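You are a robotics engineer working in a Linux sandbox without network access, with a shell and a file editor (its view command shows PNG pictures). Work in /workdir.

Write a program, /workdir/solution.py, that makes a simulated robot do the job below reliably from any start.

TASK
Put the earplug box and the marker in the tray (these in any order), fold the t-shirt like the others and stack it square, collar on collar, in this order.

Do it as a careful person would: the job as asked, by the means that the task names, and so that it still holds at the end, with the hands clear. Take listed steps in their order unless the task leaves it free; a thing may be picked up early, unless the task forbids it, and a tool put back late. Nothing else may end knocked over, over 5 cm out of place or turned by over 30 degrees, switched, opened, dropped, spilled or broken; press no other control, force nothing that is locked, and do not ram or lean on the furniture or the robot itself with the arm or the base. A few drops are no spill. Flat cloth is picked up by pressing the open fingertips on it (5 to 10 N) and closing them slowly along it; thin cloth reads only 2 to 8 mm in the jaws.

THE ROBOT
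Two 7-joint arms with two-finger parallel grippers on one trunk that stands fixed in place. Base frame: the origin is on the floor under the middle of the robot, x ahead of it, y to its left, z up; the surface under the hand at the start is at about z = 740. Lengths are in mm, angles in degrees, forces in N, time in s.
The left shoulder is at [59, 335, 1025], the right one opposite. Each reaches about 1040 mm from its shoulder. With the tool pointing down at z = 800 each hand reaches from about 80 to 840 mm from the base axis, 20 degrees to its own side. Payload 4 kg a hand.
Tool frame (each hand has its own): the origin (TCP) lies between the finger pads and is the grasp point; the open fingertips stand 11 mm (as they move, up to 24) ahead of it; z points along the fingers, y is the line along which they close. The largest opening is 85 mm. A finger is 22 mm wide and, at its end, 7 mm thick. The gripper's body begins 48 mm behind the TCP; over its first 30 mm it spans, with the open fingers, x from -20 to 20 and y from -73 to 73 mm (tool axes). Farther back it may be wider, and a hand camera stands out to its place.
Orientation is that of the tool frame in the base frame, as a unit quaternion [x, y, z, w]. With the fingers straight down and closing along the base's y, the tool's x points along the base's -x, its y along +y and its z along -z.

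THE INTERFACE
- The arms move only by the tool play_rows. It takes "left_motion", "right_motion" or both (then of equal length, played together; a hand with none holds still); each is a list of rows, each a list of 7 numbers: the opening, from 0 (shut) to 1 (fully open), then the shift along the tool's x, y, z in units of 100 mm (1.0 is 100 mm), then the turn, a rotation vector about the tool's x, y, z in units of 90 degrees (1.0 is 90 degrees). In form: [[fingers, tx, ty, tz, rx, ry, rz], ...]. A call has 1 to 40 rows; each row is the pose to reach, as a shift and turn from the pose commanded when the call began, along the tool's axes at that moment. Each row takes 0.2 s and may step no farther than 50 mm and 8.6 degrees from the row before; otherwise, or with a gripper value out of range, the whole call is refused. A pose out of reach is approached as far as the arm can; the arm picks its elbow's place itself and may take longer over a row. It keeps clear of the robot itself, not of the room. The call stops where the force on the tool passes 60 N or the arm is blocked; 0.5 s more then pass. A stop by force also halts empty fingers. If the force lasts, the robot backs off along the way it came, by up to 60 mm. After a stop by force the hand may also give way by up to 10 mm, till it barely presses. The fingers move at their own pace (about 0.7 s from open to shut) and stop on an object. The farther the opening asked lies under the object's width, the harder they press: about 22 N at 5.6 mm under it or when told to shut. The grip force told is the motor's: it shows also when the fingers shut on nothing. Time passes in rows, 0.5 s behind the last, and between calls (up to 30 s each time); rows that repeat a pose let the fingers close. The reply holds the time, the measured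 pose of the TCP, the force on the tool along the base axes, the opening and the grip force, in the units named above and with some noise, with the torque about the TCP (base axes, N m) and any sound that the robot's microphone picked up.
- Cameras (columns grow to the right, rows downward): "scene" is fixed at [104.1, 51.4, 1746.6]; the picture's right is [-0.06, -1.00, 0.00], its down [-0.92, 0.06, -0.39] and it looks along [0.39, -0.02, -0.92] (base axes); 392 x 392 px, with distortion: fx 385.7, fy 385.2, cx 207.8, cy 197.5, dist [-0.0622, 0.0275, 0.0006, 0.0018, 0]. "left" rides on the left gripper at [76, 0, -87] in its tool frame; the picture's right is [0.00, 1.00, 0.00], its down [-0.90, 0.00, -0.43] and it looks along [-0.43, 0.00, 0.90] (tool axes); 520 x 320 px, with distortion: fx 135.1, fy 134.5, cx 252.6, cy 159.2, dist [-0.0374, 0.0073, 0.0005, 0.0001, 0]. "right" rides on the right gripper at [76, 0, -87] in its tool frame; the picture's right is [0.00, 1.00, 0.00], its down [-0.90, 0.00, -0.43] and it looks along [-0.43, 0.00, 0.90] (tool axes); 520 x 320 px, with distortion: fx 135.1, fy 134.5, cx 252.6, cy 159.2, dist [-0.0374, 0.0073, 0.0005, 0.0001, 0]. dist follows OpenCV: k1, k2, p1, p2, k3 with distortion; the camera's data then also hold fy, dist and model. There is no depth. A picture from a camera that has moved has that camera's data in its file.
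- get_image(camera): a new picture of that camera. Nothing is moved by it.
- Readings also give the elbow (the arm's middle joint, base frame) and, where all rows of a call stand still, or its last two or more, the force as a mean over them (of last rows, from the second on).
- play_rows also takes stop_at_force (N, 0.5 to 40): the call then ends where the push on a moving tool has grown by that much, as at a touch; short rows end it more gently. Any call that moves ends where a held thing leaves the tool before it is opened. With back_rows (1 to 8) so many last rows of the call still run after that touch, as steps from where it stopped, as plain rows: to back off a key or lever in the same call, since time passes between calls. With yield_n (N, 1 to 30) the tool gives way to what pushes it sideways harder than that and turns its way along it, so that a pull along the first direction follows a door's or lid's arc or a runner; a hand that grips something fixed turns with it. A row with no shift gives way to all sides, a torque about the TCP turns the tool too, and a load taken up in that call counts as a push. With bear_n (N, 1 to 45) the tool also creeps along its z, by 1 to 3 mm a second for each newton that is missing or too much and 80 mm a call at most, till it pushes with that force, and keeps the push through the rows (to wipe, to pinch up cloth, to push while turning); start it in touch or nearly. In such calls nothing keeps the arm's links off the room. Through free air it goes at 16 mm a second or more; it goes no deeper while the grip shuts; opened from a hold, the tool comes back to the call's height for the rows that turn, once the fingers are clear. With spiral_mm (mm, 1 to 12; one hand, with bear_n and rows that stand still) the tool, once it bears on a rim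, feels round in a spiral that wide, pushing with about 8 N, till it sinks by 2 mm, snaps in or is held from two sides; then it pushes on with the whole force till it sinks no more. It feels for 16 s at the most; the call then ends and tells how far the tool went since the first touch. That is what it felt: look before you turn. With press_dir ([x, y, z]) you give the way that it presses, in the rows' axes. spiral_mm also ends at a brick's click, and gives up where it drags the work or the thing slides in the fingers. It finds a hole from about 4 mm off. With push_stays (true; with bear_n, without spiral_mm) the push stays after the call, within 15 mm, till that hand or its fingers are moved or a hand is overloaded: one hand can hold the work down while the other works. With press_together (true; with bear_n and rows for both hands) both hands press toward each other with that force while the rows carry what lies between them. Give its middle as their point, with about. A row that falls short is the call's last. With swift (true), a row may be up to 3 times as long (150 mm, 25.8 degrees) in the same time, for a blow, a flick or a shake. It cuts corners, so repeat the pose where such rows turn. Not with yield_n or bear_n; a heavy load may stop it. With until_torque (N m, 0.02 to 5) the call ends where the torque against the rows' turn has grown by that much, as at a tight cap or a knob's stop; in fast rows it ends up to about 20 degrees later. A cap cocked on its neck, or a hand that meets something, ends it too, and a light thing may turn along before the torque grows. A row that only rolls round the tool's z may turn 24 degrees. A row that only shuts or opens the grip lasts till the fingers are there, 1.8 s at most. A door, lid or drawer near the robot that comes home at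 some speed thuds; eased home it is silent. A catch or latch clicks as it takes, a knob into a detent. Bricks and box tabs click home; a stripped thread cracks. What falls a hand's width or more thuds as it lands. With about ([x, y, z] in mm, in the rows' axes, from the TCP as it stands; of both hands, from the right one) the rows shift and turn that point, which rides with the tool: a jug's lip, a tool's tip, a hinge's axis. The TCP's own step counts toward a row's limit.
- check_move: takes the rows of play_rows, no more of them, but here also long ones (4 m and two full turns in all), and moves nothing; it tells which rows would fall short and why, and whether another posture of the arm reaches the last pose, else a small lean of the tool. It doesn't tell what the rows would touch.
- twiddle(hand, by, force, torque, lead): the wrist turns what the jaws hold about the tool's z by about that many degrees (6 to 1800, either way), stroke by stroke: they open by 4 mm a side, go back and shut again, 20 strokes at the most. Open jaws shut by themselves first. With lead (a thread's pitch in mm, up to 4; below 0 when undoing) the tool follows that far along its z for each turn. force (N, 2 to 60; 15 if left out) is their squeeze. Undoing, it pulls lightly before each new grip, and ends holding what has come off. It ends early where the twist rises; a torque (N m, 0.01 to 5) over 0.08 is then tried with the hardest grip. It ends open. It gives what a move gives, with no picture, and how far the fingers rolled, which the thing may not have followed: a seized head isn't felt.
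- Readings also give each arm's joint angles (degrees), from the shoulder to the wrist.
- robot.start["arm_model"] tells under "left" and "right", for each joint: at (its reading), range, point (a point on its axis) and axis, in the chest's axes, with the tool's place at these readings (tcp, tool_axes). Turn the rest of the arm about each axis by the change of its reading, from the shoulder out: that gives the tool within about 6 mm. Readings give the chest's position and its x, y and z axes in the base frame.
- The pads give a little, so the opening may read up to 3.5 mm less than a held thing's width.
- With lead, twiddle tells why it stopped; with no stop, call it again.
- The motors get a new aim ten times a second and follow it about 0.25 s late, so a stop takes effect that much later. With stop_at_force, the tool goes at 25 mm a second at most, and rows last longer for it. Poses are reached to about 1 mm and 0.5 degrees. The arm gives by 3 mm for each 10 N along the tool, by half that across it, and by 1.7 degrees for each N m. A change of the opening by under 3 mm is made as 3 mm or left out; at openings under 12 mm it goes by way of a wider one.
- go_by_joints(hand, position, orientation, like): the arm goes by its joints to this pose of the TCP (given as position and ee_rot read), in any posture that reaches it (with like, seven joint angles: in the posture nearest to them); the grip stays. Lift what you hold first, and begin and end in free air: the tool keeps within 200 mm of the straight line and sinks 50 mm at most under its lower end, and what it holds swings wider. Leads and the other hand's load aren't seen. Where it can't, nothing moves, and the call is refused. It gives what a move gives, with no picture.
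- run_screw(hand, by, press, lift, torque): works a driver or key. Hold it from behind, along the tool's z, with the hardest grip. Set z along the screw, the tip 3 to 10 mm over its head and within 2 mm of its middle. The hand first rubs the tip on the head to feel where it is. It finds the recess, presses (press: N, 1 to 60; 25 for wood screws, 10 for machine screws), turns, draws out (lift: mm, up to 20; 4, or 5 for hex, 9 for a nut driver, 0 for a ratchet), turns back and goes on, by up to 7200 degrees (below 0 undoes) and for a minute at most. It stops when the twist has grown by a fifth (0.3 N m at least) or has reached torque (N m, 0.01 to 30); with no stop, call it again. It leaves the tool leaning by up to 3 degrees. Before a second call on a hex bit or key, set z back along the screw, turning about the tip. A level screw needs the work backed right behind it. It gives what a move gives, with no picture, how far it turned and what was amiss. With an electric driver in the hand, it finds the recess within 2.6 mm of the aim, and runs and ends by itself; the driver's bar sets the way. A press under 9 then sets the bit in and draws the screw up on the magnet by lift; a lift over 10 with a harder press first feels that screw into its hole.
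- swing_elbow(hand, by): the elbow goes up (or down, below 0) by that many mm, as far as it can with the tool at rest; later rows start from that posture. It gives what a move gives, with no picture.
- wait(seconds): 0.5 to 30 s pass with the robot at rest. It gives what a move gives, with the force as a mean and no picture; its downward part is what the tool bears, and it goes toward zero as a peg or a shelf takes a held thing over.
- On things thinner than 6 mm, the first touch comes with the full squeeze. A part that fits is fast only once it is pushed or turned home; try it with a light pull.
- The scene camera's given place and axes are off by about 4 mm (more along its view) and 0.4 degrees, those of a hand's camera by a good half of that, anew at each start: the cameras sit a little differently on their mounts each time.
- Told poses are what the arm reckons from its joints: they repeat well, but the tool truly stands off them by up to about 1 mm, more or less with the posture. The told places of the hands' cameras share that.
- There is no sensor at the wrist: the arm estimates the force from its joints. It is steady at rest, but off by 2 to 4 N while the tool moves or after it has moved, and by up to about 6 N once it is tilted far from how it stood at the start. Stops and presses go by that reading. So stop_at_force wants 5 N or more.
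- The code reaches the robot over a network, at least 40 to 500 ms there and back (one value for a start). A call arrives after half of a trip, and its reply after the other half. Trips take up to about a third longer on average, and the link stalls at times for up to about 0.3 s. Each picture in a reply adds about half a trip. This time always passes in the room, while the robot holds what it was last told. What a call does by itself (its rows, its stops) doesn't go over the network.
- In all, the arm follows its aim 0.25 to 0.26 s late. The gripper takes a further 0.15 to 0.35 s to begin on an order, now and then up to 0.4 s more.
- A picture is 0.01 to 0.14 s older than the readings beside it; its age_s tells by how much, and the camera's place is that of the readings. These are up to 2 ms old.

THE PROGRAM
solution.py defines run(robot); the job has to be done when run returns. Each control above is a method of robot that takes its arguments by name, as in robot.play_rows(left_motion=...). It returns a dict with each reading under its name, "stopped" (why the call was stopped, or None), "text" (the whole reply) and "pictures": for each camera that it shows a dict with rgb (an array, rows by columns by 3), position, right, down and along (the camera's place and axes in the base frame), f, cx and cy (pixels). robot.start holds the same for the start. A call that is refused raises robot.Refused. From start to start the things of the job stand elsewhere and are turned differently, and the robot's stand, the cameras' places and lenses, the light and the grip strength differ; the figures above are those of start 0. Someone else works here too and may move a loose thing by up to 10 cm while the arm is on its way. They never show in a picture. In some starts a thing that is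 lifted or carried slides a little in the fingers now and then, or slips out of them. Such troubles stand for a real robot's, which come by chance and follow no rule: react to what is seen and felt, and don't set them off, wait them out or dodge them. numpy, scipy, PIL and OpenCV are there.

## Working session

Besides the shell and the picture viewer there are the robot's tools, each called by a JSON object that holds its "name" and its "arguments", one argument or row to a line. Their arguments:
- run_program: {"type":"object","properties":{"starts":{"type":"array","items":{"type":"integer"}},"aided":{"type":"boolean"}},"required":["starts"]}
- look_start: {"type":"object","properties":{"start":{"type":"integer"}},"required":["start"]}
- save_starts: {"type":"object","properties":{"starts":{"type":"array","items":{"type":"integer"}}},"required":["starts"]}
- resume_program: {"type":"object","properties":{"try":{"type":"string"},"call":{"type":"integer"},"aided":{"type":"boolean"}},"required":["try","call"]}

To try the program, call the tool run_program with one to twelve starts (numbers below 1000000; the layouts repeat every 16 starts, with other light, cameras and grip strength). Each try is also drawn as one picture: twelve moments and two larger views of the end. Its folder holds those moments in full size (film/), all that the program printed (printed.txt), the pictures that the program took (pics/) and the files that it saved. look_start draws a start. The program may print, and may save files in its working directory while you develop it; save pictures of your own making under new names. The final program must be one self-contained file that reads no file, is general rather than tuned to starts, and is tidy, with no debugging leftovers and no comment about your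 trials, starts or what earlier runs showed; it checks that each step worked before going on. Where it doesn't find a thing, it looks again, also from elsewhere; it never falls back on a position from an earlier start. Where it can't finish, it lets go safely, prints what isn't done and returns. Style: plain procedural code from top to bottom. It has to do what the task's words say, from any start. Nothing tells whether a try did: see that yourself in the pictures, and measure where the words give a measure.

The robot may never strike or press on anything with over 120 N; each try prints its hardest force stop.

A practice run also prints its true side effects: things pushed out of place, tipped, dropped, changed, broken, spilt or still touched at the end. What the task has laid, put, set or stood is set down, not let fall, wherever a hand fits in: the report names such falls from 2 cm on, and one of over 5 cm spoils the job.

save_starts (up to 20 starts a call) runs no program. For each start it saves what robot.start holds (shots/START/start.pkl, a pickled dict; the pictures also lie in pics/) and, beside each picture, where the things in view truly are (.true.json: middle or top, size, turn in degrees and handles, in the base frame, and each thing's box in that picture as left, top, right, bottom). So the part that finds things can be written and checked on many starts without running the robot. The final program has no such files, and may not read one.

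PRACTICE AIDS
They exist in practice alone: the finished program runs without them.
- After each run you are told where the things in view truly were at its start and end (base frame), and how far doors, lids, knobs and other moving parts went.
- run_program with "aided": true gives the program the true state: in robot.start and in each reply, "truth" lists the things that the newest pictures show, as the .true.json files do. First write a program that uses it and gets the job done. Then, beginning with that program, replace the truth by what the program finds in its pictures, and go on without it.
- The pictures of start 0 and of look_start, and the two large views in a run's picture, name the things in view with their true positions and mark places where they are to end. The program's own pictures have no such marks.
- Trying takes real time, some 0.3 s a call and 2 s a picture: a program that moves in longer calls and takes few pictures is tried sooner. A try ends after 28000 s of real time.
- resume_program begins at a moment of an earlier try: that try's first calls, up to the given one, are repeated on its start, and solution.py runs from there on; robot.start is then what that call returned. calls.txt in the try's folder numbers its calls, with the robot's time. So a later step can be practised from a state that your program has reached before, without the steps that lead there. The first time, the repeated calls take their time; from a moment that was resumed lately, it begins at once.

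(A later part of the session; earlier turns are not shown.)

View /tmp/s.png

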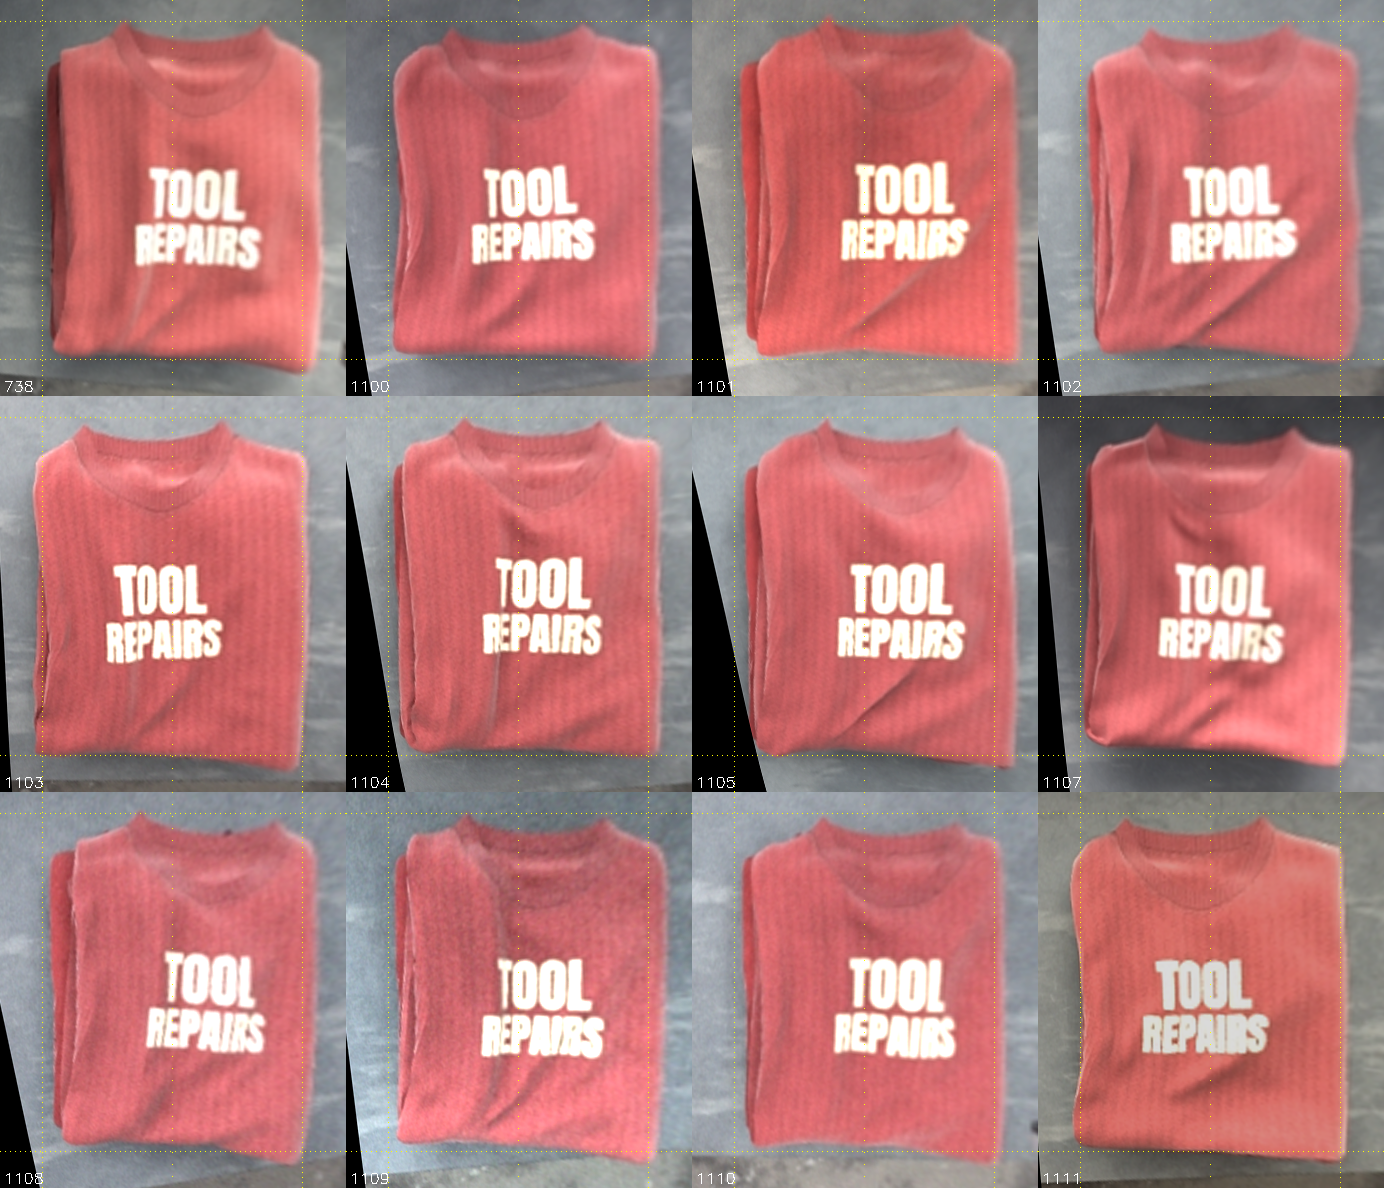

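```bash
cd /workdir; cmp solution.py fin/final.py && echo same; wc -l solution.py; cat solution.py | head -420
```

```text
same
967 solution.py
"""Puts the earplug box and the marker in the tray, then folds the t-shirt and stacks it on the pile.

The t-shirt lies front down. Its sides are folded in and its hem is folded up; then both hands turn it over onto the
pile. As the pile lies beyond the left hand's reach, it is slid nearer for this and afterwards slid back.

Lengths are in mm and angles in degrees, in the base frame. A pose is (x, y, heading). In a garment's own frame,
u runs from the hem toward the collar and v to the left.
"""
from collections import namedtuple

import cv2
import numpy as np
from scipy.optimize import minimize
from scipy.spatial.transform import Rotation as Rot

HANDS = ("left", "right")
SHOULDER = {"left": np.array([59.0, 335.0, 1025.0]), "right": np.array([59.0, -335.0, 1025.0])}
UPPER_ARM, FOREARM = 420.8, 314.4
POSTURE = [0, 25, -35, 80, 15, 80, 145]  # joint angles with the elbow up, from which the hand can turn to the front
TIP = 23.0  # the shut fingertips stand this far ahead of the TCP
WRIST = 309.5 + TIP  # and this far ahead of the wrist's centre
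TABLE = 740.0
PILE_TOP = TABLE + 39
PILE_HALF = 143.0  # half the width of the folded shirts

HEM, NECK = 249.0, 680.0  # half the hem's width, and from the hem to the neck
HALF, WAIST = 160.0, 145.0  # half the width between the side folds, at the shoulders and at the hem
CUFF_LOW, CUFF_TOP, SHOULDER_TIP = np.array([(397.0, 298.0), (535.0, 385.0), (648.0, 212.0)])
OPEN_SIDE = [(0, HEM), (420, HEM), CUFF_LOW, CUFF_TOP, SHOULDER_TIP, (700, 75), (NECK, 30)]
FOLDED_SIDE = [(0, WAIST), (673, HALF), (700, 75), (NECK, 30)]
PACKET_SIDE = [(-185, HALF), (158, HALF), (185, 75), (165, 30)]
PILE_SIDE = [(-179, 138), (146, 138), (168, 78), (152, 35)]
STACK_SIDE = [(-182, PILE_HALF), (153, PILE_HALF), (180, 75), (160, 30)]

S = {}  # the robot, its last reply and the openings last asked for


class Trouble(Exception):
    """A step did not work out."""


# ---------------------------------------------------------------- geometry

def unit(angle):
    return np.array([np.cos(np.radians(angle)), np.sin(np.radians(angle))])


def heading(vector):
    return float(np.degrees(np.arctan2(vector[1], vector[0])))


def wrap(angle, centre, period=360.0):
    return (angle - centre + period / 2) % period - period / 2 + centre


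def axes(pose):
    return np.array([unit(pose[2]), unit(pose[2] + 90)])


def place(pose, points):
    """Points given as (u, v) in the frame of the pose, in the base frame."""
    return np.asarray(pose[:2]) + np.asarray(points) @ axes(pose)


def local(pose, points):
    """Points given in the base frame, as (u, v) in the frame of the pose."""
    return (np.asarray(points) - pose[:2]) @ axes(pose).T


def moved(pose, shift, turn=0.0):
    return np.r_[place(pose, shift), pose[2] + turn]


def rectangle(length, breadth):
    return np.array([(-1, -1), (1, -1), (1, 1), (-1, 1)]) * (length / 2, breadth / 2)


def garment(left, right):
    return np.array([(u, -v) for u, v in right] + [(u, v) for u, v in left[::-1]], float)


# ---------------------------------------------------------------- seeing

Model = namedtuple("Model", "colour outline low high")  # the outline reaches from the height low to the height high
MODELS = {
    "earplug box": Model("pink", rectangle(55, 40), TABLE, TABLE + 22),
    "marker": Model("bright", rectangle(120, 15), TABLE + 7, TABLE + 11),
    "tray": Model("blue", rectangle(160, 110), TABLE + 26, TABLE + 30),
    "flat shirt": Model("red", garment(OPEN_SIDE, OPEN_SIDE), TABLE + 2, TABLE + 2),
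    "shirt with one side folded": Model("red", garment(FOLDED_SIDE, OPEN_SIDE), TABLE + 3, TABLE + 3),
    "shirt with both sides folded": Model("red", garment(FOLDED_SIDE, FOLDED_SIDE), TABLE + 6, TABLE + 6),
    "folded shirt": Model("red", garment(PACKET_SIDE, PACKET_SIDE), TABLE + 12, TABLE + 12),
    "pile": Model("red", garment(PILE_SIDE, PILE_SIDE), TABLE + 30, TABLE + 30),
    "pile with the shirt": Model("red", garment(STACK_SIDE, STACK_SIDE), TABLE + 45, TABLE + 45),
}


def look(hand):
    picture = S["robot"].get_image(camera=hand)["pictures"][hand]
    return dict(picture, opening=width(hand))


def colours_at(picture, points, z):
    """The picture's colours at a grid of (x, y) points of height z, and which of these points it shows."""
    rays = np.dstack([points, np.full(points.shape[:2], z)]) - picture["position"]
    depth = rays @ picture["along"]
    x, y = rays @ picture["right"] / np.maximum(depth, 1), rays @ picture["down"] / np.maximum(depth, 1)
    k1, k2, p1, p2, k3 = picture["dist"]
    r2 = x * x + y * y
    gain = 1 + r2 * (k1 + r2 * (k2 + r2 * k3))
    column = picture["cx"] + picture["f"] * (x * gain + 2 * p1 * x * y + p2 * (r2 + 2 * x * x))
    row = picture["cy"] + picture["fy"] * (y * gain + p1 * (r2 + 2 * y * y) + 2 * p2 * x * y)
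    rows, columns = picture["rgb"].shape[:2]
    in_view = (depth > 1) & (r2 < 6) & (column > 0) & (column < columns - 1) & (row > 0) & (row < rows - 1)
    aside, below = abs(column - picture["cx"]) - 0.56 * picture["opening"], row - picture["cy"]
    off_the_fingers = (below < 9 + 0.65 * np.maximum(aside - 24, 0)) | ((aside < -9) & (below < 75))
    shown = in_view & off_the_fingers
    image = cv2.GaussianBlur(picture["rgb"].astype(np.float32), (0, 0), 0.6)
    column, row = (np.where(shown, a, 0).astype(np.float32) for a in (column, row))
    return cv2.remap(image, column, row, cv2.INTER_LINEAR), shown


def likeness(pictures, colour, points, z):
    """How like the colour the grid's points look, from -1 to 1, and 0 where no picture shows them."""
    total = np.zeros(points.shape[:2], np.float32)
    for picture in pictures:
        rgb, shown = colours_at(picture, points, z)
        r, g, b = cv2.split(rgb)
        if colour == "red":
            margin = np.minimum(0.72 * r - g, 1.22 * g + 6 - b) / (0.1 * r + 3)
        elif colour == "pink":
            pale = 0.3 * (255 - g) + 8
            margin = np.minimum(r - g - np.minimum(0.16 * r, pale), b - g - np.minimum(0.19 * g, pale)) / (0.06 * r + 3)
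        elif colour == "blue":
            margin = np.minimum(0.66 * b - r, 0.88 * b - g) / (0.1 * b + 3)
        else:  # brighter than its surroundings, and near a yellow cap
            around, peak = cv2.medianBlur(g.astype(np.uint8), 41), cv2.dilate(g, np.ones((13, 13)))
            level = np.maximum(0.6 * around + 0.4 * peak, np.minimum(1.15 * around + 6, 225))
            margin = np.minimum(g - level, np.minimum(g - 0.74 * r, 1.25 * r - b)) / 10
            cap = shown & (margin > 0) & (b < 0.8 * g)
            margin[cv2.distanceTransform((~cap).astype(np.uint8), cv2.DIST_L2, 5) > 80] = -1
        total += np.clip(margin, -1, 1) * shown
    return np.clip(total, -1, 1)


def filled(shape, polygon, grow=0):
    mask = cv2.fillPoly(np.zeros(shape, np.uint8), [np.round(polygon).astype(np.int32)], 1)
    return cv2.dilate(mask, cv2.getStructuringElement(cv2.MORPH_ELLIPSE, (2 * grow + 1, 2 * grow + 1))) > 0


def without_holes(view, convex):
    """A likeness map with the insides of its blobs filled, so that print and shadows don't count against them."""
    blobs = cv2.findContours((view > 0).astype(np.uint8), cv2.RETR_EXTERNAL, cv2.CHAIN_APPROX_NONE)[0]
    if convex:
        blobs = [cv2.convexHull(blob) for blob in blobs]
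    solid = cv2.erode(cv2.drawContours(np.zeros(view.shape, np.uint8), blobs, -1, 1, -1), np.ones((3, 3)))
    return np.where(solid > 0, abs(np.sign(view)), view)


def best_guesses(view, allowed, outline, turns):
    """The three best poses, in pixels, for the outline among the allowed places of a likeness map."""
    radius, guesses = int(np.linalg.norm(outline, axis=1).max()) + 5, []
    for turn in turns:
        polygon = place((radius, radius, turn), outline)
        inside, wider = (filled((2 * radius + 1, 2 * radius + 1), polygon, grow) for grow in (0, 4))
        rim = wider & ~inside
        score = cv2.filter2D(view, -1, inside / inside.sum() - 0.5 * rim / rim.sum(), borderType=cv2.BORDER_CONSTANT)
        score[~allowed] = -9
        row, column = np.unravel_index(score.argmax(), score.shape)
        guesses.append((score[row, column], column, row, turn))
    return np.array(sorted(guesses)[-3:])[:, 1:]


def locate(pictures, name, near, within):
    """The pose of the named thing, if the pictures show it within that distance of near; else None."""
    colour, outline, low, high = MODELS[name]
    cloth = colour == "red"
    step, coarse, turns = (3.0, 4, range(-60, 61, 5)) if cloth else (1.5, 2, range(-90, 90, 10))
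    z, eye = (low + high) / 2, pictures[0]["position"]
    extent = within + np.linalg.norm(outline, axis=1).max() + 60
    offsets = np.dstack(np.meshgrid(*[np.arange(-extent, extent, step)] * 2))
    origin = near + offsets[0, 0]
    view = without_holes(likeness(pictures, colour, near + offsets, z), convex=not cloth)
    sums = np.cumsum(view, axis=1) - view / 2

    def silhouette(pose):
        points = place(pose, outline)
        if high > low:
            scales = [(eye[2] - z) / (eye[2] - level) for level in (low, high)]
            points = np.vstack([eye[:2] + (points - eye[:2]) * scale for scale in scales])
            points = cv2.convexHull(points.astype(np.float32), clockwise=False)[:, 0]
        return (points - origin) / step

    def misfit(pose):
        """Minus the likeness inside the silhouette, summed along its boundary."""
        corners = silhouette(pose)
        sides = np.roll(corners, -1, axis=0) - corners
        samples = (corners[:, None] + sides[:, None] * np.linspace(0.01, 0.99, 50)[:, None]).astype(np.float32)
        values = cv2.remap(sums, samples, None, cv2.INTER_LINEAR, borderMode=cv2.BORDER_REPLICATE)
        return -values.mean(axis=1) @ sides[:, 1]

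    cell = step * coarse
    allowed = np.linalg.norm(offsets[::coarse, ::coarse], axis=2) <= within
    best, best_match = None, 0.85 if cloth else 0.55
    for guess in best_guesses(cv2.blur(view, (coarse, coarse))[::coarse, ::coarse], allowed, outline / cell, turns):
        simplex = np.r_[origin + cell * guess[:2], guess[2]] + np.vstack([np.zeros(3), np.diag([cell, cell, 4])])
        options = dict(initial_simplex=simplex, xatol=0.1, fatol=0.1)
        pose = minimize(misfit, simplex[0], method="Nelder-Mead", options=options).x
        inside, wider = (filled(view.shape, silhouette(pose), grow) for grow in (0, 10))
        either = (inside & (view != 0)) | (wider & (view > 0))
        match = (inside & (view > 0)).sum() / max(either.sum(), 0.6 * inside.sum(), 1)
        if match > best_match:
            best, best_match = pose, match
    return best


def edge(pictures, pose, a, b, z, reach=30):
    """The two ends of the cloth's edge near the line from a to b, in the pose's frame. The cloth lies on its left."""
    a, b = np.array([a, b], float)
    out = unit(heading(b - a) - 90)
    along, across = np.linspace(0, 1, 21), np.arange(-reach - 5.0, reach + 6.0)
    red = likeness(pictures, "red", place(pose, a + along[:, None, None] * (b - a) + across[:, None] * out), z)
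    found = []
    for part, profile in zip(along, red):
        steps = [i for i in range(5, len(across) - 6) if profile[i - 4:i + 1].min() > 0 > profile[i + 1:i + 6].max()]
        if steps:
            i = min(steps, key=lambda i: abs(across[i]))
            found.append((part, across[i] + profile[i] / (profile[i] - profile[i + 1])))
    if len(found) < 7:
        raise Trouble("an edge of the cloth is not where it should be")
    part, offset = np.array(found).T
    i, j = np.triu_indices(len(part), 3)
    slope = np.median((offset[j] - offset[i]) / (part[j] - part[i]))
    start = np.median(offset - slope * part)
    return np.array([a + start * out, b + (start + slope) * out])


# ---------------------------------------------------------------- moving

def state(xy, z, head, lean=(0.0, 0.0), opening=0.0):
    """A hand's state: where its shut fingertips are, the heading of its camera's side, its lean and its opening.
    The lean is the angle of the fingers from straight down, as a vector that points their way."""
    return np.array([xy[0], xy[1], z, head, lean[0], lean[1], opening], float)


def changed(s, shift=(0.0, 0.0), rise=0.0, z=None, lean=None, opening=None):
    return state(s[:2] + shift, s[2] + rise if z is None else z, s[3], s[4:6] if lean is None else lean,
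                 s[6] if opening is None else opening)


def swing(lean):
    return Rot.from_rotvec(np.radians([lean[1], -lean[0], 0.0]))


def rotation(s):
    return swing(s[4:6]) * Rot.from_euler("z", s[3], degrees=True) * Rot.from_quat([1, 0, 0, 0])


def pointing(s):
    return rotation(s).apply([0, 0, 1])


def to_wrist(hand, s):
    """The vector from the shoulder to the wrist's centre."""
    return s[:3] - WRIST * pointing(s) - SHOULDER[hand]


def from_shoulder(hand, xy):
    return heading(xy - SHOULDER[hand][:2])


def now(hand):
    turn = Rot.from_quat(S["last"][hand + "_ee_rot"])
    z = turn.apply([0, 0, 1])
    lean = np.degrees(np.arccos(np.clip(-z[2], -1, 1))) * unit(heading(z))
    head = heading((swing(lean).inv() * turn).apply([1, 0, 0]))
    tip = S["last"][hand + "_position"] + TIP * z
    return state(tip, tip[2], wrap(head, -50 if hand == "left" else 50), lean, S["opening"][hand])


def width(hand):
    return S["last"][hand + "_gripper_width"]


def in_reach(hand, s, toward=None, span=724.0):
    """The state, leaned (away from the shoulder, or toward a heading) just enough for the wrist to lie within span
    of the shoulder and not to bend too far."""
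    s = np.array(s, float)
    way = unit(from_shoulder(hand, s[:2]) if toward is None else toward)
    while np.linalg.norm(s[4:6]) < 90:
        arm = to_wrist(hand, s)
        length = np.linalg.norm(arm)
        if length <= span:
            arm /= length
            down = arm[2] * arm - [0, 0, 1]
            cosine = min(1.0, (FOREARM ** 2 + length ** 2 - UPPER_ARM ** 2) / (2 * FOREARM * length))
            forearm = cosine * arm + np.sqrt(1 - cosine ** 2) * down / np.linalg.norm(down)
            if forearm @ pointing(s) > np.cos(np.radians(102)):
                break
        s[4:6] += 0.5 * way
    return s


def in_steps(ways, step):
    """The hands' lists of states, filled in so that the hands pass them together and no step is too long."""
    last, rows = {hand: now(hand) for hand in ways}, {hand: [] for hand in ways}
    for k in range(max(len(way) for way in ways.values())):
        goal = {hand: way[min(k, len(way) - 1)] for hand, way in ways.items()}
        count = 1
        for hand in ways:
            change = goal[hand] - last[hand]
            roll, tilt = abs(change[3]), np.linalg.norm(change[4:6])
            turn = np.hypot(roll, tilt) + 0.3 * min(roll, tilt)
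            count = max(count, int(np.ceil(np.linalg.norm(change[:3]) / step)), int(np.ceil(turn / 8.2)))
        for hand in ways:
            rows[hand] += list(np.linspace(last[hand], goal[hand], count + 1)[1:])
        last = goal
    return rows


def as_row(hand, s):
    back = Rot.from_quat(S["last"][hand + "_ee_rot"]).inv()
    shift = back.apply(s[:3] - TIP * pointing(s) - S["last"][hand + "_position"])
    return np.r_[np.clip(s[6] / 85, 0, 1), shift / 100, (back * rotation(s)).as_rotvec() / (np.pi / 2)].tolist()


def order(control, **arguments):
    try:
        S["last"] = getattr(S["robot"], control)(**arguments)
    except S["robot"].Refused as refusal:
        raise Trouble(f"a move was refused ({refusal})")


def move(ways, step=45.0, tolerance=20.0, **options):
    """Takes each hand through its list of states. True if they got there, False after a touch that was asked for."""
    rows = in_steps({hand: [in_reach(hand, s) for s in way] for hand, way in in_steps(ways, step).items()}, 46.0)
    for first in range(0, max(len(way) for way in rows.values()), 40):
        parts = {hand: way[first:first + 40] for hand, way in rows.items()}
        motions = {hand + "_motion": [as_row(hand, s) for s in part] for hand, part in parts.items()}
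        order("play_rows", **motions, **options)
        S["opening"].update({hand: part[-1][6] for hand, part in parts.items()})
        if S["last"]["stopped"] and "stop_at_force" in options:
            return False
        short = max(np.linalg.norm(now(hand)[:3] - part[-1][:3]) for hand, part in parts.items())
        if S["last"]["stopped"] or short > tolerance:
            raise Trouble(f"a move ended early ({S['last']['stopped'] or 'out of reach'})")
    return True


def travel(goals, height=880.0):
    """Takes the hands to their states by way of a safe height."""
    ways = {}
    for hand, goal in goals.items():
        here = now(hand)
        ways[hand] = [changed(here, z=max(here[2], height)), changed(goal, z=max(goal[2], height)), goal]
    move(ways)


def get_ready():
    """Takes the hands to where the arms have room, and unwinds an arm whose joints would soon meet their ends."""
    move({"left": [state((480, 150), 1030, -180, opening=85)], "right": [state((520, -420), 1030, 155, opening=85)]},
         tolerance=np.inf)
    for hand in HANDS:
        if abs(np.subtract(S["last"][hand + "_joint angles"], POSTURE)).max() > 100:
            order("go_by_joints", hand=hand, position=S["last"][hand + "_position"],
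                  orientation=S["last"][hand + "_ee_rot"], like=POSTURE)
            if S["last"]["stopped"]:
                raise Trouble(f"the {hand} arm could not be unwound")


def raise_elbow(hand):
    """Swings the elbow back to its highest place if it has sunk to the side, where it might meet the room."""
    arm = to_wrist(hand, now(hand))
    length = np.linalg.norm(arm)
    spread = np.arccos(min(1.0, (UPPER_ARM ** 2 + length ** 2 - FOREARM ** 2) / (2 * UPPER_ARM * length)))
    sunk = SHOULDER[hand][2] + UPPER_ARM * np.sin(np.arcsin(arm[2] / length) + spread) - S["last"][hand + "_elbow"][2]
    if sunk > 25:
        order("swing_elbow", hand=hand, by=float(sunk))


def park_left():
    """Takes the left hand out of the way, with its elbow kept up."""
    raise_elbow("left")
    travel({"left": state((400, 270), 930, -20, opening=85)})


def let_go():
    """Sets down what the hands hold, opens them and lifts them clear."""
    holding = [hand for hand in HANDS if S["opening"][hand] < width(hand) - 1]
    if holding:
        move({hand: [changed(now(hand), z=min(now(hand)[2], PILE_TOP + 60))] for hand in holding}, 25, np.inf)
    for hand in holding:
        move({hand: [changed(now(hand), z=TABLE + 6)]}, 45, np.inf, stop_at_force=8)
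        move({hand: [changed(now(hand), opening=min(85, width(hand) + 12))]}, 45, np.inf)
    move({hand: [changed(now(hand), z=max(now(hand)[2], 900))] for hand in HANDS}, 30, np.inf)


# ---------------------------------------------------------------- the earplug box and the marker

# The hand's head against the thing's heading, the thing's width there, and the shift along the thing.
Grip = namedtuple("Grip", "turn size shift")
GRIPS = {"marker": [Grip(0, 18, 0), Grip(0, 18, 22), Grip(0, 18, -22)],
         "earplug box": [Grip(90, 55, 0), Grip(0, 40, 0)]}
LEFT_VIEWS = [(480, 150), (600, 200), (430, -30), (400, 300), (650, -50)]
CARRY = 43.0  # how high a thing is carried


def find_things():
    """The poses of the tray and of the things, looking from one place after another till all are seen."""
    poses = dict.fromkeys(["tray", *GRIPS])
    for xy in LEFT_VIEWS:
        travel({"left": state(xy, 1030, -180, opening=85)})
        raise_elbow("left")
        pictures = [look("left")]
        poses = {name: locate(pictures, name, xy, 400) if pose is None else pose for name, pose in poses.items()}
        if all(pose is not None for pose in poses.values()):
            break
    if poses["tray"] is None:
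        raise Trouble("the tray was not found")
    return poses, pictures
```

```bash
cd /workdir; cat solution.py | sed -n 421,900p
```

```text
def in_tray(name, poses):
    if poses[name] is None:
        return False
    return bool((abs(local(poses["tray"], place(poses[name], MODELS[name].outline))) < (82, 57)).all())


def finger_marks(pose, grip):
    """Points round the ends of the two open fingers, for a grip on a thing at that pose."""
    marks = [rectangle(22, grip.size + 18), rectangle(22, grip.size + 36), rectangle(0, grip.size + 36)]
    return place(moved(pose, (grip.shift, 0), grip.turn), np.vstack(marks))


def room_for(name, grip, poses):
    """How far the open fingers stay from the tray's wall and from the other thing."""
    gaps, marks = [], finger_marks(poses[name], grip).tolist()
    for other, pose in poses.items():
        if other != name and pose is not None:
            outline = place(pose, MODELS[other].outline).astype(np.float32)
            inside = np.array([cv2.pointPolygonTest(outline, tuple(mark), True) for mark in marks])
            gaps.append(inside.min() if other == "tray" and inside.mean() > 0 else -inside.max())
    return min(gaps)


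def handy(pose, grip):
    """The pose, or the same turned by a half turn, whichever suits the left wrist for that grip."""
    return np.r_[pose[:2], wrap(pose[2] + grip.turn, -110, 180) - grip.turn]


def hover(name, pose, aim, height):
    """Brings the left hand to aim(pose) at that height, till the thing is seen to stay there. Returns its pose."""
    for _ in range(5):
        move({"left": [changed(aim(pose), z=height)]}, step=35)
        before, pose = pose, locate([look("left")], name, pose[:2], 150)
        if pose is None:
            break
        pose[2] = wrap(pose[2], before[2], 180)
        if np.linalg.norm(pose[:2] - before[:2]) < 9 and abs(pose[2] - before[2]) < 7:
            return pose
    raise Trouble(f"the {name} was lost from sight")


def pick_up(name, poses, pictures, grip):
    """Takes the thing in the left hand. Returns the hand's state where it took it, and the grip as the hand has it."""
    on_cloth = likeness(pictures, "red", finger_marks(poses[name], grip)[None, :4], TABLE).max() > 0
    on_tray = (abs(local(poses["tray"], poses[name][:2])) < (80, 55)).all()
    z = TABLE + (7.5 if on_cloth or on_tray else 3.5)
    thing = handy(poses[name], grip)
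    grip = grip._replace(shift=grip.shift * np.cos(np.radians(thing[2] - poses[name][2])))

    def over_thing(pose):
        return state(place(pose, (grip.shift, 0)), z, pose[2] + grip.turn, opening=grip.size + 18)

    travel({"left": changed(over_thing(thing), z=880)})
    spot = over_thing(hover(name, thing, over_thing, TABLE + 75))
    move({"left": [changed(spot, z=TABLE + 45)]})
    if not move({"left": [spot]}, stop_at_force=8) and now("left")[2] > z + 4:
        raise Trouble(f"the fingers came down on something beside the {name}")
    spot = changed(spot, opening=0)
    move({"left": [spot]})
    move({"left": [changed(spot, rise=CARRY)]}, step=20)
    if width("left") < 0.6 * grip.size:
        raise Trouble(f"the {name} is not in the hand")
    return spot, grip


def set_in_tray(name, poses, grip, z):
    """Sets the held thing down along one side of the tray, in the room that the other leaves."""
    tray, across = handy(poses["tray"], grip), -20.0
    for other in GRIPS:
        if other != name and in_tray(other, poses):
            taken = local(tray, place(poses[other], MODELS[other].outline))[:, 1]
            across = (taken.min() - 50) / 2 if taken.mean() > 0 else (taken.max() + 50) / 2

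    def facing_tray(pose):
        return state(place(pose, -48 * unit(grip.turn)), z, pose[2] + grip.turn)

    tray = hover("tray", tray, facing_tray, z + CARRY)
    for inward in (0, 8, -8):
        spot = state(place(tray, (grip.shift, across - inward * np.sign(across))), z + 5, tray[2] + grip.turn)
        move({"left": [changed(spot, z=z + CARRY)]}, step=25)
        if width("left") < 0.6 * grip.size:
            raise Trouble(f"the {name} slipped out of the hand")
        move({"left": [spot]}, stop_at_force=7)
        if now("left")[2] < z + 19:
            move({"left": [changed(now("left"), opening=width("left") + 9)]})
            move({"left": [changed(now("left"), z=850)]}, step=30)
            return
        move({"left": [changed(now("left"), z=z + CARRY)]})
    raise Trouble(f"the {name} does not go down into the tray")


def put_in_tray(name, poses, pictures, attempt):
    grips = sorted(GRIPS[name], key=lambda grip: -min(room_for(name, grip, poses), 7))
    spot, grip = pick_up(name, poses, pictures, grips[attempt // 2 % len(grips)])
    try:
        set_in_tray(name, poses, grip, spot[2])
    except Trouble:
        if width("left") > 0.6 * grip.size:  # take it back to where it lay
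            move({"left": [changed(now("left"), z=spot[2] + CARRY), changed(spot, rise=CARRY)]}, step=35)
        raise


def fill_tray():
    """Puts the things in the tray. Returns the tray's pose and the names of those that are still not in it."""
    attempts = dict.fromkeys(GRIPS, 0)
    while True:
        poses, pictures = find_things()
        missing = [name for name in GRIPS if not in_tray(name, poses)]
        left_to_try = [name for name in missing if poses[name] is not None and attempts[name] < 6]
        if not left_to_try:
            return poses["tray"], missing
        name = min(left_to_try, key=lambda name: attempts[name] // 2)
        try:
            put_in_tray(name, poses, pictures, attempts[name])
        except Trouble as trouble:
            print(f"Trying again: {trouble}.")
            let_go()
        attempts[name] += 1


# ---------------------------------------------------------------- handling cloth

# How far inside and outside the edge the fingers come down, the cloth's thickness, the hand's greatest lean,
# and the least that the jaws read with all layers in them.
Pinch = namedtuple("Pinch", "bite outside thick steepest least")
SLEEVE_PINCH, SIDE_PINCH = Pinch(34, 4, 3, 8, 1.8), Pinch(33, 4, 3, 0, 2.5)
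HEM_PINCH, PACKET_PINCH = Pinch(34, 5, 5, 14, 3.5), Pinch(42, 10, 9, 20, 5.0)

# Where to pinch, in a garment's frame: the point on the edge, the heading into the cloth, the hand's head,
# and the edges that fix the point.
Hold = namedtuple("Hold", "pinch point inward head edges")


def survey(name, near, within, views=None):
    """The pose of a garment and the pictures of it, taken with the right hand from above it or above the views."""
    for aside in ((0, 0), (-40, 70), (60, -70)):
        pictures = []
        for xy in views or [near]:
            travel({"right": state(np.add(xy, aside), 1040, 99, opening=85)})
            pictures.append(look("right"))
        pose = locate(pictures, name, near, within)
        if pose is not None:
            return pose, pictures
        within += 100
    raise Trouble(f"the {name} was not found")


def between_sides(pictures, pose, low, high, z):
    """The pose moved onto the middle line between the cloth's long edges from low to high, and half the width."""
    left = edge(pictures, pose, (high, HALF), (low, HALF), z, 40)[::-1]
    right = edge(pictures, pose, (low, -HALF), (high, -HALF), z, 40)
    a, b = (left + right) / 2
    turn = heading(b - a)
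    return moved(pose, a - low * unit(turn), turn), (left - right)[:, 1].mean() / 2


def pinch_rows(hand, pose, hold, shift=(0, 0)):
    """States that shut the fingers on the cloth's edge: the inner finger stays on the cloth, while the outer one
    sweeps over the table toward it, the hand leaning more as they near each other."""
    bite, outside, thick, steepest, _ = hold.pinch
    point, inward, head = place(pose, hold.point + shift), unit(pose[2] + hold.inward), pose[2] + hold.head
    spot, along = point + bite * inward, wrap(heading(inward) + 90, from_shoulder(hand, point), 180)
    while steepest > 0 and np.linalg.norm(to_wrist(hand, state(spot, TABLE, head, steepest * inward))) < 256:
        steepest -= 1
    extra = in_reach(hand, state(spot, TABLE + thick, head, steepest * inward), along, 712)[4:6] - steepest * inward
    z = TABLE + thick + 11 * np.sin(np.radians(np.linalg.norm(extra)))
    openings, rows = np.r_[1, 1, np.linspace(1, 0, 8)[1:], 0, 0] * (bite + outside), []
    for opening, ordered in zip(openings, np.r_[openings[0], openings[2:], 0]):  # the fingers follow a row late
        tilt = min(steepest, np.degrees(np.arcsin(min(1, thick / (opening + 7)))))
        s = state(spot, z, head, tilt * inward + extra, ordered)
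        outward = rotation(s).apply([0, 1, 0])
        outward *= -np.sign(outward[:2] @ inward)
        drawn_back = max(0, opening - 13) ** 2 / 410  # the fingertips draw back as they open
        s[:3] += opening / 2 * outward + drawn_back * pointing(s)
        s[2] += max(0, opening * abs(outward[2]) + 7 * np.sin(np.radians(tilt)) - thick)
        rows.append(s)
    return rows


def shift_seen(hand, pose, hold):
    """How far the hold's edges lie from where they were expected, as the hand sees them from close by."""
    pictures, z = [look(hand)], TABLE + hold.pinch.thick
    try:
        lines = [edge(pictures, pose, a, b, z) for a, b in hold.edges]
    except Trouble:
        if likeness(pictures, "red", place(pose, [[hold.point + 30 * unit(hold.inward)]]), z).min() < 0:
            raise
        return np.zeros(2)
    normals = np.array([unit(heading(b - a) - 90) for a, b in lines])
    return np.linalg.lstsq(normals, [n @ (a - hold.point) for n, (a, _) in zip(normals, lines)], rcond=None)[0]


def caught(hand, pinch, first_try):
    """Whether the jaws hold the cloth; at the folded shirt's loose end, with no layer left lying beside them."""
    if width(hand) < (pinch.least if first_try else 1.2):
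        return False
    if hand == "right" and pinch == PACKET_PINCH:
        here = now(hand)
        beside = place(here[[0, 1, 3]], [[(12, -20), (17, -21), (22, -22)]])
        return likeness([look(hand)], "red", beside, TABLE + 5).mean() < 0.3
    return True


def take(pose, holds):
    """Pinches up the cloth at each hand's hold, trying again where that fails. Returns the hands' states."""
    held = {}
    for attempt in range(3):
        above = {hand: pinch_rows(hand, pose, hold)[0] for hand, hold in holds.items() if hand not in held}
        move({hand: [changed(s, -90 * pointing(s)[:2], -90 * pointing(s)[2])] for hand, s in above.items()})
        plans = {hand: pinch_rows(hand, pose, holds[hand], shift_seen(hand, pose, holds[hand])) for hand in above}
        move({hand: [changed(rows[0], rise=up) for up in (28, 12, 2)] for hand, rows in plans.items()})
        move(plans, tolerance=np.inf, bear_n=7)
        for hand, rows in plans.items():
            if np.linalg.norm(now(hand)[:2] - rows[-1][:2]) > 10:  # a finger is held by the table's edge
                move({hand: [changed(now(hand), rise=5)]}, tolerance=np.inf)
            if caught(hand, holds[hand].pinch, attempt == 0):
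                held[hand] = rows[-1]
        if len(held) == len(holds):
            return held
        move({hand: [changed(s, rise=1) for s in rows[-3:0:-2]] + [changed(rows[0], rise=30, opening=rows[0][6] + 6)]
              for hand, rows in plans.items() if hand not in held})
    raise Trouble("the fingers did not catch the cloth")


def carry(ways, step=35.0):
    move(ways, step)
    if any(width(hand) < 0.8 for hand in ways):
        raise Trouble("the cloth slipped out of the fingers")


def release(ends, way, stroke=40.0, opening=24.0, rise=0.0):
    """Opens the fingers and brushes the pinched edge out flat with them, that much higher, as they leave."""
    ends = {hand: changed(s, opening=opening) for hand, s in ends.items()}
    move({hand: [s] for hand, s in ends.items()})
    path = ([(10, rise)] if rise else []) + [(stroke, rise), (stroke + 10, 40), (stroke + 10, 100)]
    move({hand: [changed(s, shift * way, up) for shift, up in path] for hand, s in ends.items()}, step=25)


def arc(start, end, height):
    """States along a pointed arch from start to end, which keeps a flap slack as it is folded over."""
    states = []
    for angle in np.linspace(0, np.pi, 19)[1:]:
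        radius = (abs(np.cos(angle)) ** 1.5 + np.sin(angle) ** 1.5) ** (-1 / 1.5)
        part = (1 - radius * np.cos(angle)) / 2
        states.append(changed(start + part * (end - start), rise=height * radius * np.sin(angle)))
    return states


# ---------------------------------------------------------------- folding

FOLDING_PLACE = (420, -35)  # both hands reach the whole shirt when its middle line passes here
SHORT = 55.0  # how far short of the neck the hem is laid
HEM_SHIFT = 11.0  # and how far to the left, since the layers shift the other way when the shirt is turned over


def fold_line(along):
    return np.interp(along, (0, NECK), (WAIST, HALF))


def side_holds(side):
    """The holds at the sleeve's outer corner and at the side of the hem, for the left (1) or right (-1) side."""
    def mirrored(*points):
        return (np.array(points) * (1, side))[::side]

    cuff, top = CUFF_LOW - CUFF_TOP, SHOULDER_TIP - CUFF_TOP
    sleeve_edges = [mirrored(CUFF_TOP + 0.5 * top, CUFF_TOP + 0.05 * top),
                    mirrored(CUFF_TOP + 0.04 * cuff, CUFF_TOP + 0.5 * cuff)]
    return (Hold(SLEEVE_PINCH, CUFF_TOP * (1, side), -side * 101, -side * 11, sleeve_edges),
            Hold(SIDE_PINCH, np.array([20, side * HEM]), -side * 90, 0, [mirrored((90, HEM), (8, HEM))]))


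def fold_left_side(tray):
    """Draws the shirt by its left side toward the folding place, and folds that side in. Returns its new pose."""
    pose, _ = survey("flat shirt", (350, -250), 300, [(660, -400), (610, -100)])
    if abs(pose[2]) > 35:
        raise Trouble("the t-shirt lies at too great an angle for the arms")
    u, v = axes(pose)
    slack, forward = 17, 14  # the sleeve's slack is taken up first; the hem is drawn in from the table's edge
    wanted = local(pose, FOLDING_PLACE)[1] + slack
    room = local(pose, place(tray, MODELS["tray"].outline))[:, 1].min() - HEM + 25
    drag = max(min(wanted, room), wanted - 45, 20)
    sleeve, hem = side_holds(1)
    travel({"left": state(place(pose, (380, 400)), 900, 10, opening=40),
            "right": state(place(pose, (80, 120)), 900, 9, opening=40)})
    ways = {}
    for hand, s in take(pose, {"left": sleeve, "right": hem}).items():
        along, across = local(pose, s[:2])
        flap = across - fold_line(along)
        landing = place(pose, (along + forward, across - 2 * flap + drag))
        if hand == "left":
            end, height = in_reach(hand, state(landing + 6 * v, TABLE + 20, pose[2] - 20), span=705), 0.6 * flap
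        else:
            end, height = state(landing + 4 * v, TABLE + 12, pose[2]), 0.8 * flap
        far = changed(s, (drag - 15) * v + forward * u, z=TABLE + 55, lean=0.6 * s[4:6])
        drawn = [changed(s + f * (far - s), z=np.interp(f, (0, 0.4), (s[2], far[2]))) for f in np.linspace(0.1, 1, 10)]
        over = arc(changed(far, 15 * v, z=s[2]), end, height)
        ways[hand] = drawn + [changed(p, z=max(p[2], far[2])) for p in over[2:9]] + over[9:]
    carry(ways, 45)
    release({hand: way[-1] for hand, way in ways.items()}, -v)
    park_left()
    return moved(pose, (0, drag - slack))


def fold_right_side(near):
    """Folds the right side in, at the right distance from the left fold. Returns the shirt's pose."""
    views = [place(near, (340, -40)), place(near, (340, -230))]
    pose, pictures = survey("shirt with one side folded", near[:2], 150, views)
    v = axes(pose)[1]
    left_edge = edge(pictures, pose, (640, HALF), (30, WAIST), TABLE + 8, 40)[::-1]
    sleeve, hem = side_holds(-1)
    travel({"right": state((620, -620), 920, -20, (15, -10), 40),
            "left": state(place(pose, (90, 0)), 900, 0, opening=40)})
    leaning = changed(take(pose, {"left": hem})["left"], 4 * v, z=TABLE + 20, lean=-30 * v)  # clear of the right arm
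    carry({"left": [changed(now("left"), z=TABLE + 16), leaning]})
    move({"right": [state(place(pose, sleeve.point), 900, pose[2], opening=40)]})
    ways = {}
    for hand, s in {"left": leaning, **take(pose, {"right": sleeve})}.items():
        along, across = local(pose, s[:2])
        fold = np.clip(np.interp(along, *left_edge.T) - fold_line(along), -8, 8) - fold_line(along)
        flap = fold - across
        landing = place(pose, (along + 3, fold + flap))
        if hand == "right":
            end = in_reach(hand, state(landing - 6 * v, TABLE + 22, pose[2] + 20), span=705)
            ways[hand] = arc(s, end, 0.6 * flap)
        else:
            ways[hand] = arc(s, state(landing, TABLE + 16, pose[2], -30 * v), 0.83 * flap)
    carry(ways, 45)
    release({"right": ways["right"][-1]}, v)
    move({"right": [state((640, -430), 950, 20, opening=85)]})
    upright = changed(ways["left"][-1], z=TABLE + 12, lean=(0, 0))
    move({"left": [upright]})
    release({"left": upright}, v)
    park_left()
    return pose


def fold_in_half(near):
    """Lifts the hem, draws the shirt nearer by it and lays it down short of the neck. Returns the shirt's middle."""
    pose, pictures = survey("shirt with both sides folded", near[:2], 150, [place(near, (340, -10))])
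    pose, _ = between_sides(pictures, pose, 30, 640, TABLE + 8)
    u, v = axes(pose)
    left = edge(pictures, pose, (200, WAIST), (10, WAIST), TABLE + 8)[1, 1]
    right = edge(pictures, pose, (10, -WAIST), (200, -WAIST), TABLE + 8)[0, 1]
    holds, outward = {}, {"left": v, "right": -v}
    for hand, across in (("left", left - 26), ("right", right + 26)):
        hem = (0, across + 18), (0, max(across - 50, right + 4))
        holds[hand] = Hold(HEM_PINCH, np.array([0, across]), 0, -90, [hem])
    travel({hand: state(place(pose, hold.point + (20, 0)), 880, pose[2] - 90, -8 * outward[hand], 40)
            for hand, hold in holds.items()})
    taut = {hand: changed(s, 10 * outward[hand], lean=-8 * outward[hand]) for hand, s in take(pose, holds).items()}
    carry({hand: [changed(s, -back * u, up) for back, up in ((20, 60), (60, 200), (100, 280))]
           for hand, s in taut.items()})

    pictures, drawn = [look("right")], moved(pose, (-229, 0))
    neck = edge(pictures, drawn, (NECK + 3, -45), (NECK + 3, 45), TABLE + 3, 70)[:, 0].mean() - 3
    drawn, _ = between_sides(pictures, drawn, neck - 240, neck - 30, TABLE + 8)
    u, middle, ways = axes(drawn)[0], (taut["left"][:2] + taut["right"][:2]) / 2, {}
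    for hand, s in taut.items():
        landing = place(drawn, (neck - SHORT - HEM_PINCH.bite, (s[:2] - middle) @ v + HEM_SHIFT))
        end = state(landing, TABLE + 18, drawn[2] - 90, s[4:6] / 2)
        ways[hand] = [changed(end, -back * u, z=TABLE + up)
                      for back, up in ((300, 280), (170, 210), (60, 100), (15, 45), (0, 18))]
    carry(ways)
    release({hand: way[-1] for hand, way in ways.items()}, u, stroke=50)
    park_left()
    return place(drawn, (neck - 165, 0))


# ---------------------------------------------------------------- stacking

STACKING_X = (572, 605)  # both hands reach over the pile best when its middle is this far ahead
OVERHANG = 33.0  # how far beyond the pile the hanging shirt is carried before it is laid back over it
LAST = 106.0  # how far left of the pile's middle the fingers come down with the shirt's edge
BRUSH = 6.0  # and how much higher they brush it out, so as not to drag the top layer along


def push_pile(pose, goal):
    """Slides the pile to the goal pose with the right hand's two open fingers against its side."""
    along, across = local(pose, goal[:2])
    side = -np.sign(across)  # 1 for a push on the left side, which leans in under the laid shirt's edge
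    states = []
    for p in np.linspace(pose, goal, int(np.hypot(along, across) / 15) + 2):
        v = axes(p)[1]
        spot = place(p, (-145 * along / abs(across), side * 150 - 3))  # in line with the pile's middle
        s, tilt = state(spot, TABLE + 7, p[2] + side * 91 - 1, -20 * (side > 0) * v, 85), 0
        for _ in range(3):  # the lean that reach demands moves the fingers' point of touch
            tip = changed(s, (side * (11 / np.cos(tilt) - 7) - 35 * np.tan(tilt) * (side < 0)) * v)
            tip = in_reach("right", tip, p[2] - 77 if side < 0 else None, 712)
            tilt = np.radians(np.linalg.norm(tip[4:6]))
        uneven = 46 * abs(rotation(tip).apply([0, 1, 0])[2])
        states.append(changed(tip, z=TABLE + 5 + 11 * np.sin(tilt) - 12 * np.cos(tilt) + uneven))
    start = changed(states[0], (32 if side > 0 else -14) * axes(pose)[1])
    travel({"right": changed(start, z=PILE_TOP + 60)})
    move({"right": [changed(start, z=PILE_TOP + 20)]}, step=20)
    if move({"right": [start]}, stop_at_force=10):
        move({"right": states}, step=16)
        back = changed(states[-1], side * 25 * axes(goal)[1])
        move({"right": [back, changed(back, z=880)]})
    else:
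        move({"right": [changed(now("right"), z=880)]})


def slide_pile(name, pose, goal, offset=(0.0, 0.0), turn=0.0):
    """Slides the pile sideways in stages, looking after each, till it is at the goal. Returns its pose.
    The pile lies at that offset and turn from the named shape."""
    for _ in range(7):
        along, across = local(pose, goal[:2])
        if -20 < across < 14:
            return pose
        if across > 280:
            aim = moved(pose, (0, 110))
        else:
            way = np.array([np.clip(along, -0.3 * abs(across), 0.3 * abs(across)), across])  # or the fingers slip
            aim = moved(pose, way * (1 - 90 / abs(across) if abs(across) > 160 else 1), goal[2] - pose[2])
        push_pile(pose, aim)
        pose = moved(survey(name, aim[:2], 150)[0], offset, turn)
    raise Trouble("the pile did not slide as it should")


def bring_pile(home, packet):
    """Slides the pile up beside the folded shirt. Returns its pose."""
    corners = local(home, place(packet, [(-185, -HALF), (155, -HALF)]))
    beside = moved(home, (0, corners[:, 1].min() - 41 - PILE_HALF))
    return slide_pile("pile", home, moved(beside, (max(np.clip(beside[0], *STACKING_X) - beside[0], -55), 0)))


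def turn_onto_pile(near, pile):
    """Lifts the folded shirt by its right edge, lets it hang and lays it on the pile the other side up."""
    packet, pictures = survey("folded shirt", near[:2], 150)
    packet, half = between_sides(pictures, packet, -160, 130, TABLE + 12)
    fold = edge(pictures, packet, (-185, 120), (-185, -120), TABLE + 12, 40)[:, 0].mean()
    collar = edge(pictures, packet, (168, -45), (168, 45), TABLE + 3, 40)[:, 0].mean() + 17
    u, v = axes(packet)
    holds = {hand: Hold(PACKET_PINCH, np.array([at, -half]), 90, 0, [((at - 20, -half), (at + ahead, -half))])
             for hand, at, ahead in (("left", fold + 32, 70), ("right", collar - 95, 40))}
    travel({"left": state(place(packet, (holds["left"].point[0], 0)), 850, packet[2], opening=50),
            "right": state((660, -500), 920, packet[2], opening=50)})
    leaning = changed(take(packet, {"left": holds["left"]})["left"], 3 * v, z=TABLE + 20, lean=-15 * v)
    carry({"left": [changed(now("left"), z=TABLE + 20), leaning]})
    move({"right": [state(place(packet, holds["right"].point), 900, packet[2], opening=50)]})
    starts = {"left": leaning, **take(packet, {"right": holds["right"]})}

    # Each waypoint is a place across (from the start, then from the pile's middle), a height, and each hand's tilt.
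    length, first = 2 * half - PACKET_PINCH.bite, 5 - PILE_HALF - OVERHANG
    hanging = PILE_TOP + length
    lifting = [(15, TABLE + 60, 18, 0), (60, TABLE + 0.8 * length, 24, 10), (50, hanging + 45, 30, 15)]
    crossing = [(first, hanging + 45, 76, 25), (first, hanging, 76, 25)]
    laying = [(first + 55, hanging - 20, 76, 25), ((first + LAST) / 2, PILE_TOP + length / 2 + 15, 55, 15),
              (LAST - 35, PILE_TOP + 40, 30, 5), (LAST, PILE_TOP + 12, 30, 5)]
    for waypoints in (lifting, crossing, laying):
        ways = {hand: [] for hand in HANDS}
        for across, z, *tilts in waypoints:
            for hand, tilt, apart in zip(HANDS, tilts, (-3, 3)):
                if waypoints is lifting:
                    xy, head = starts[hand][:2] + apart * u + across * v, packet[2]
                else:
                    along = holds[hand].point[0] + apart - (fold + collar) / 2 + 11
                    xy, head = place(pile, (along, across - apart)), pile[2]
                toward = pile[2] - 80 if hand == "left" else from_shoulder(hand, xy)
                ways[hand].append(state(xy, z, head, tilt * unit(toward)))
        carry(ways, 30)

    v = axes(pile)[1]
    release({"right": ways["right"][-1]}, v, stroke=70, opening=32, rise=BRUSH)
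    move({"right": [state((680, -620), 950, 0, opening=85)]})
    upright = changed(ways["left"][-1], lean=(0, 0))
    move({"left": [upright]})
    release({"left": upright}, v, stroke=70, opening=32, rise=BRUSH)
    park_left()


def lettering(pictures, pose, z):
    """The middle of the lettering on a folded shirt's front, in the pose's frame, or None if none shows."""
    grid = np.dstack(np.meshgrid(np.arange(-130.0, 101, 2), np.arange(-100.0, 101, 2)))
    pale = likeness(pictures, "red", place(pose, grid), z) < 0
    return grid[pale].mean(axis=0) if pale.mean() > 0.02 else None
```

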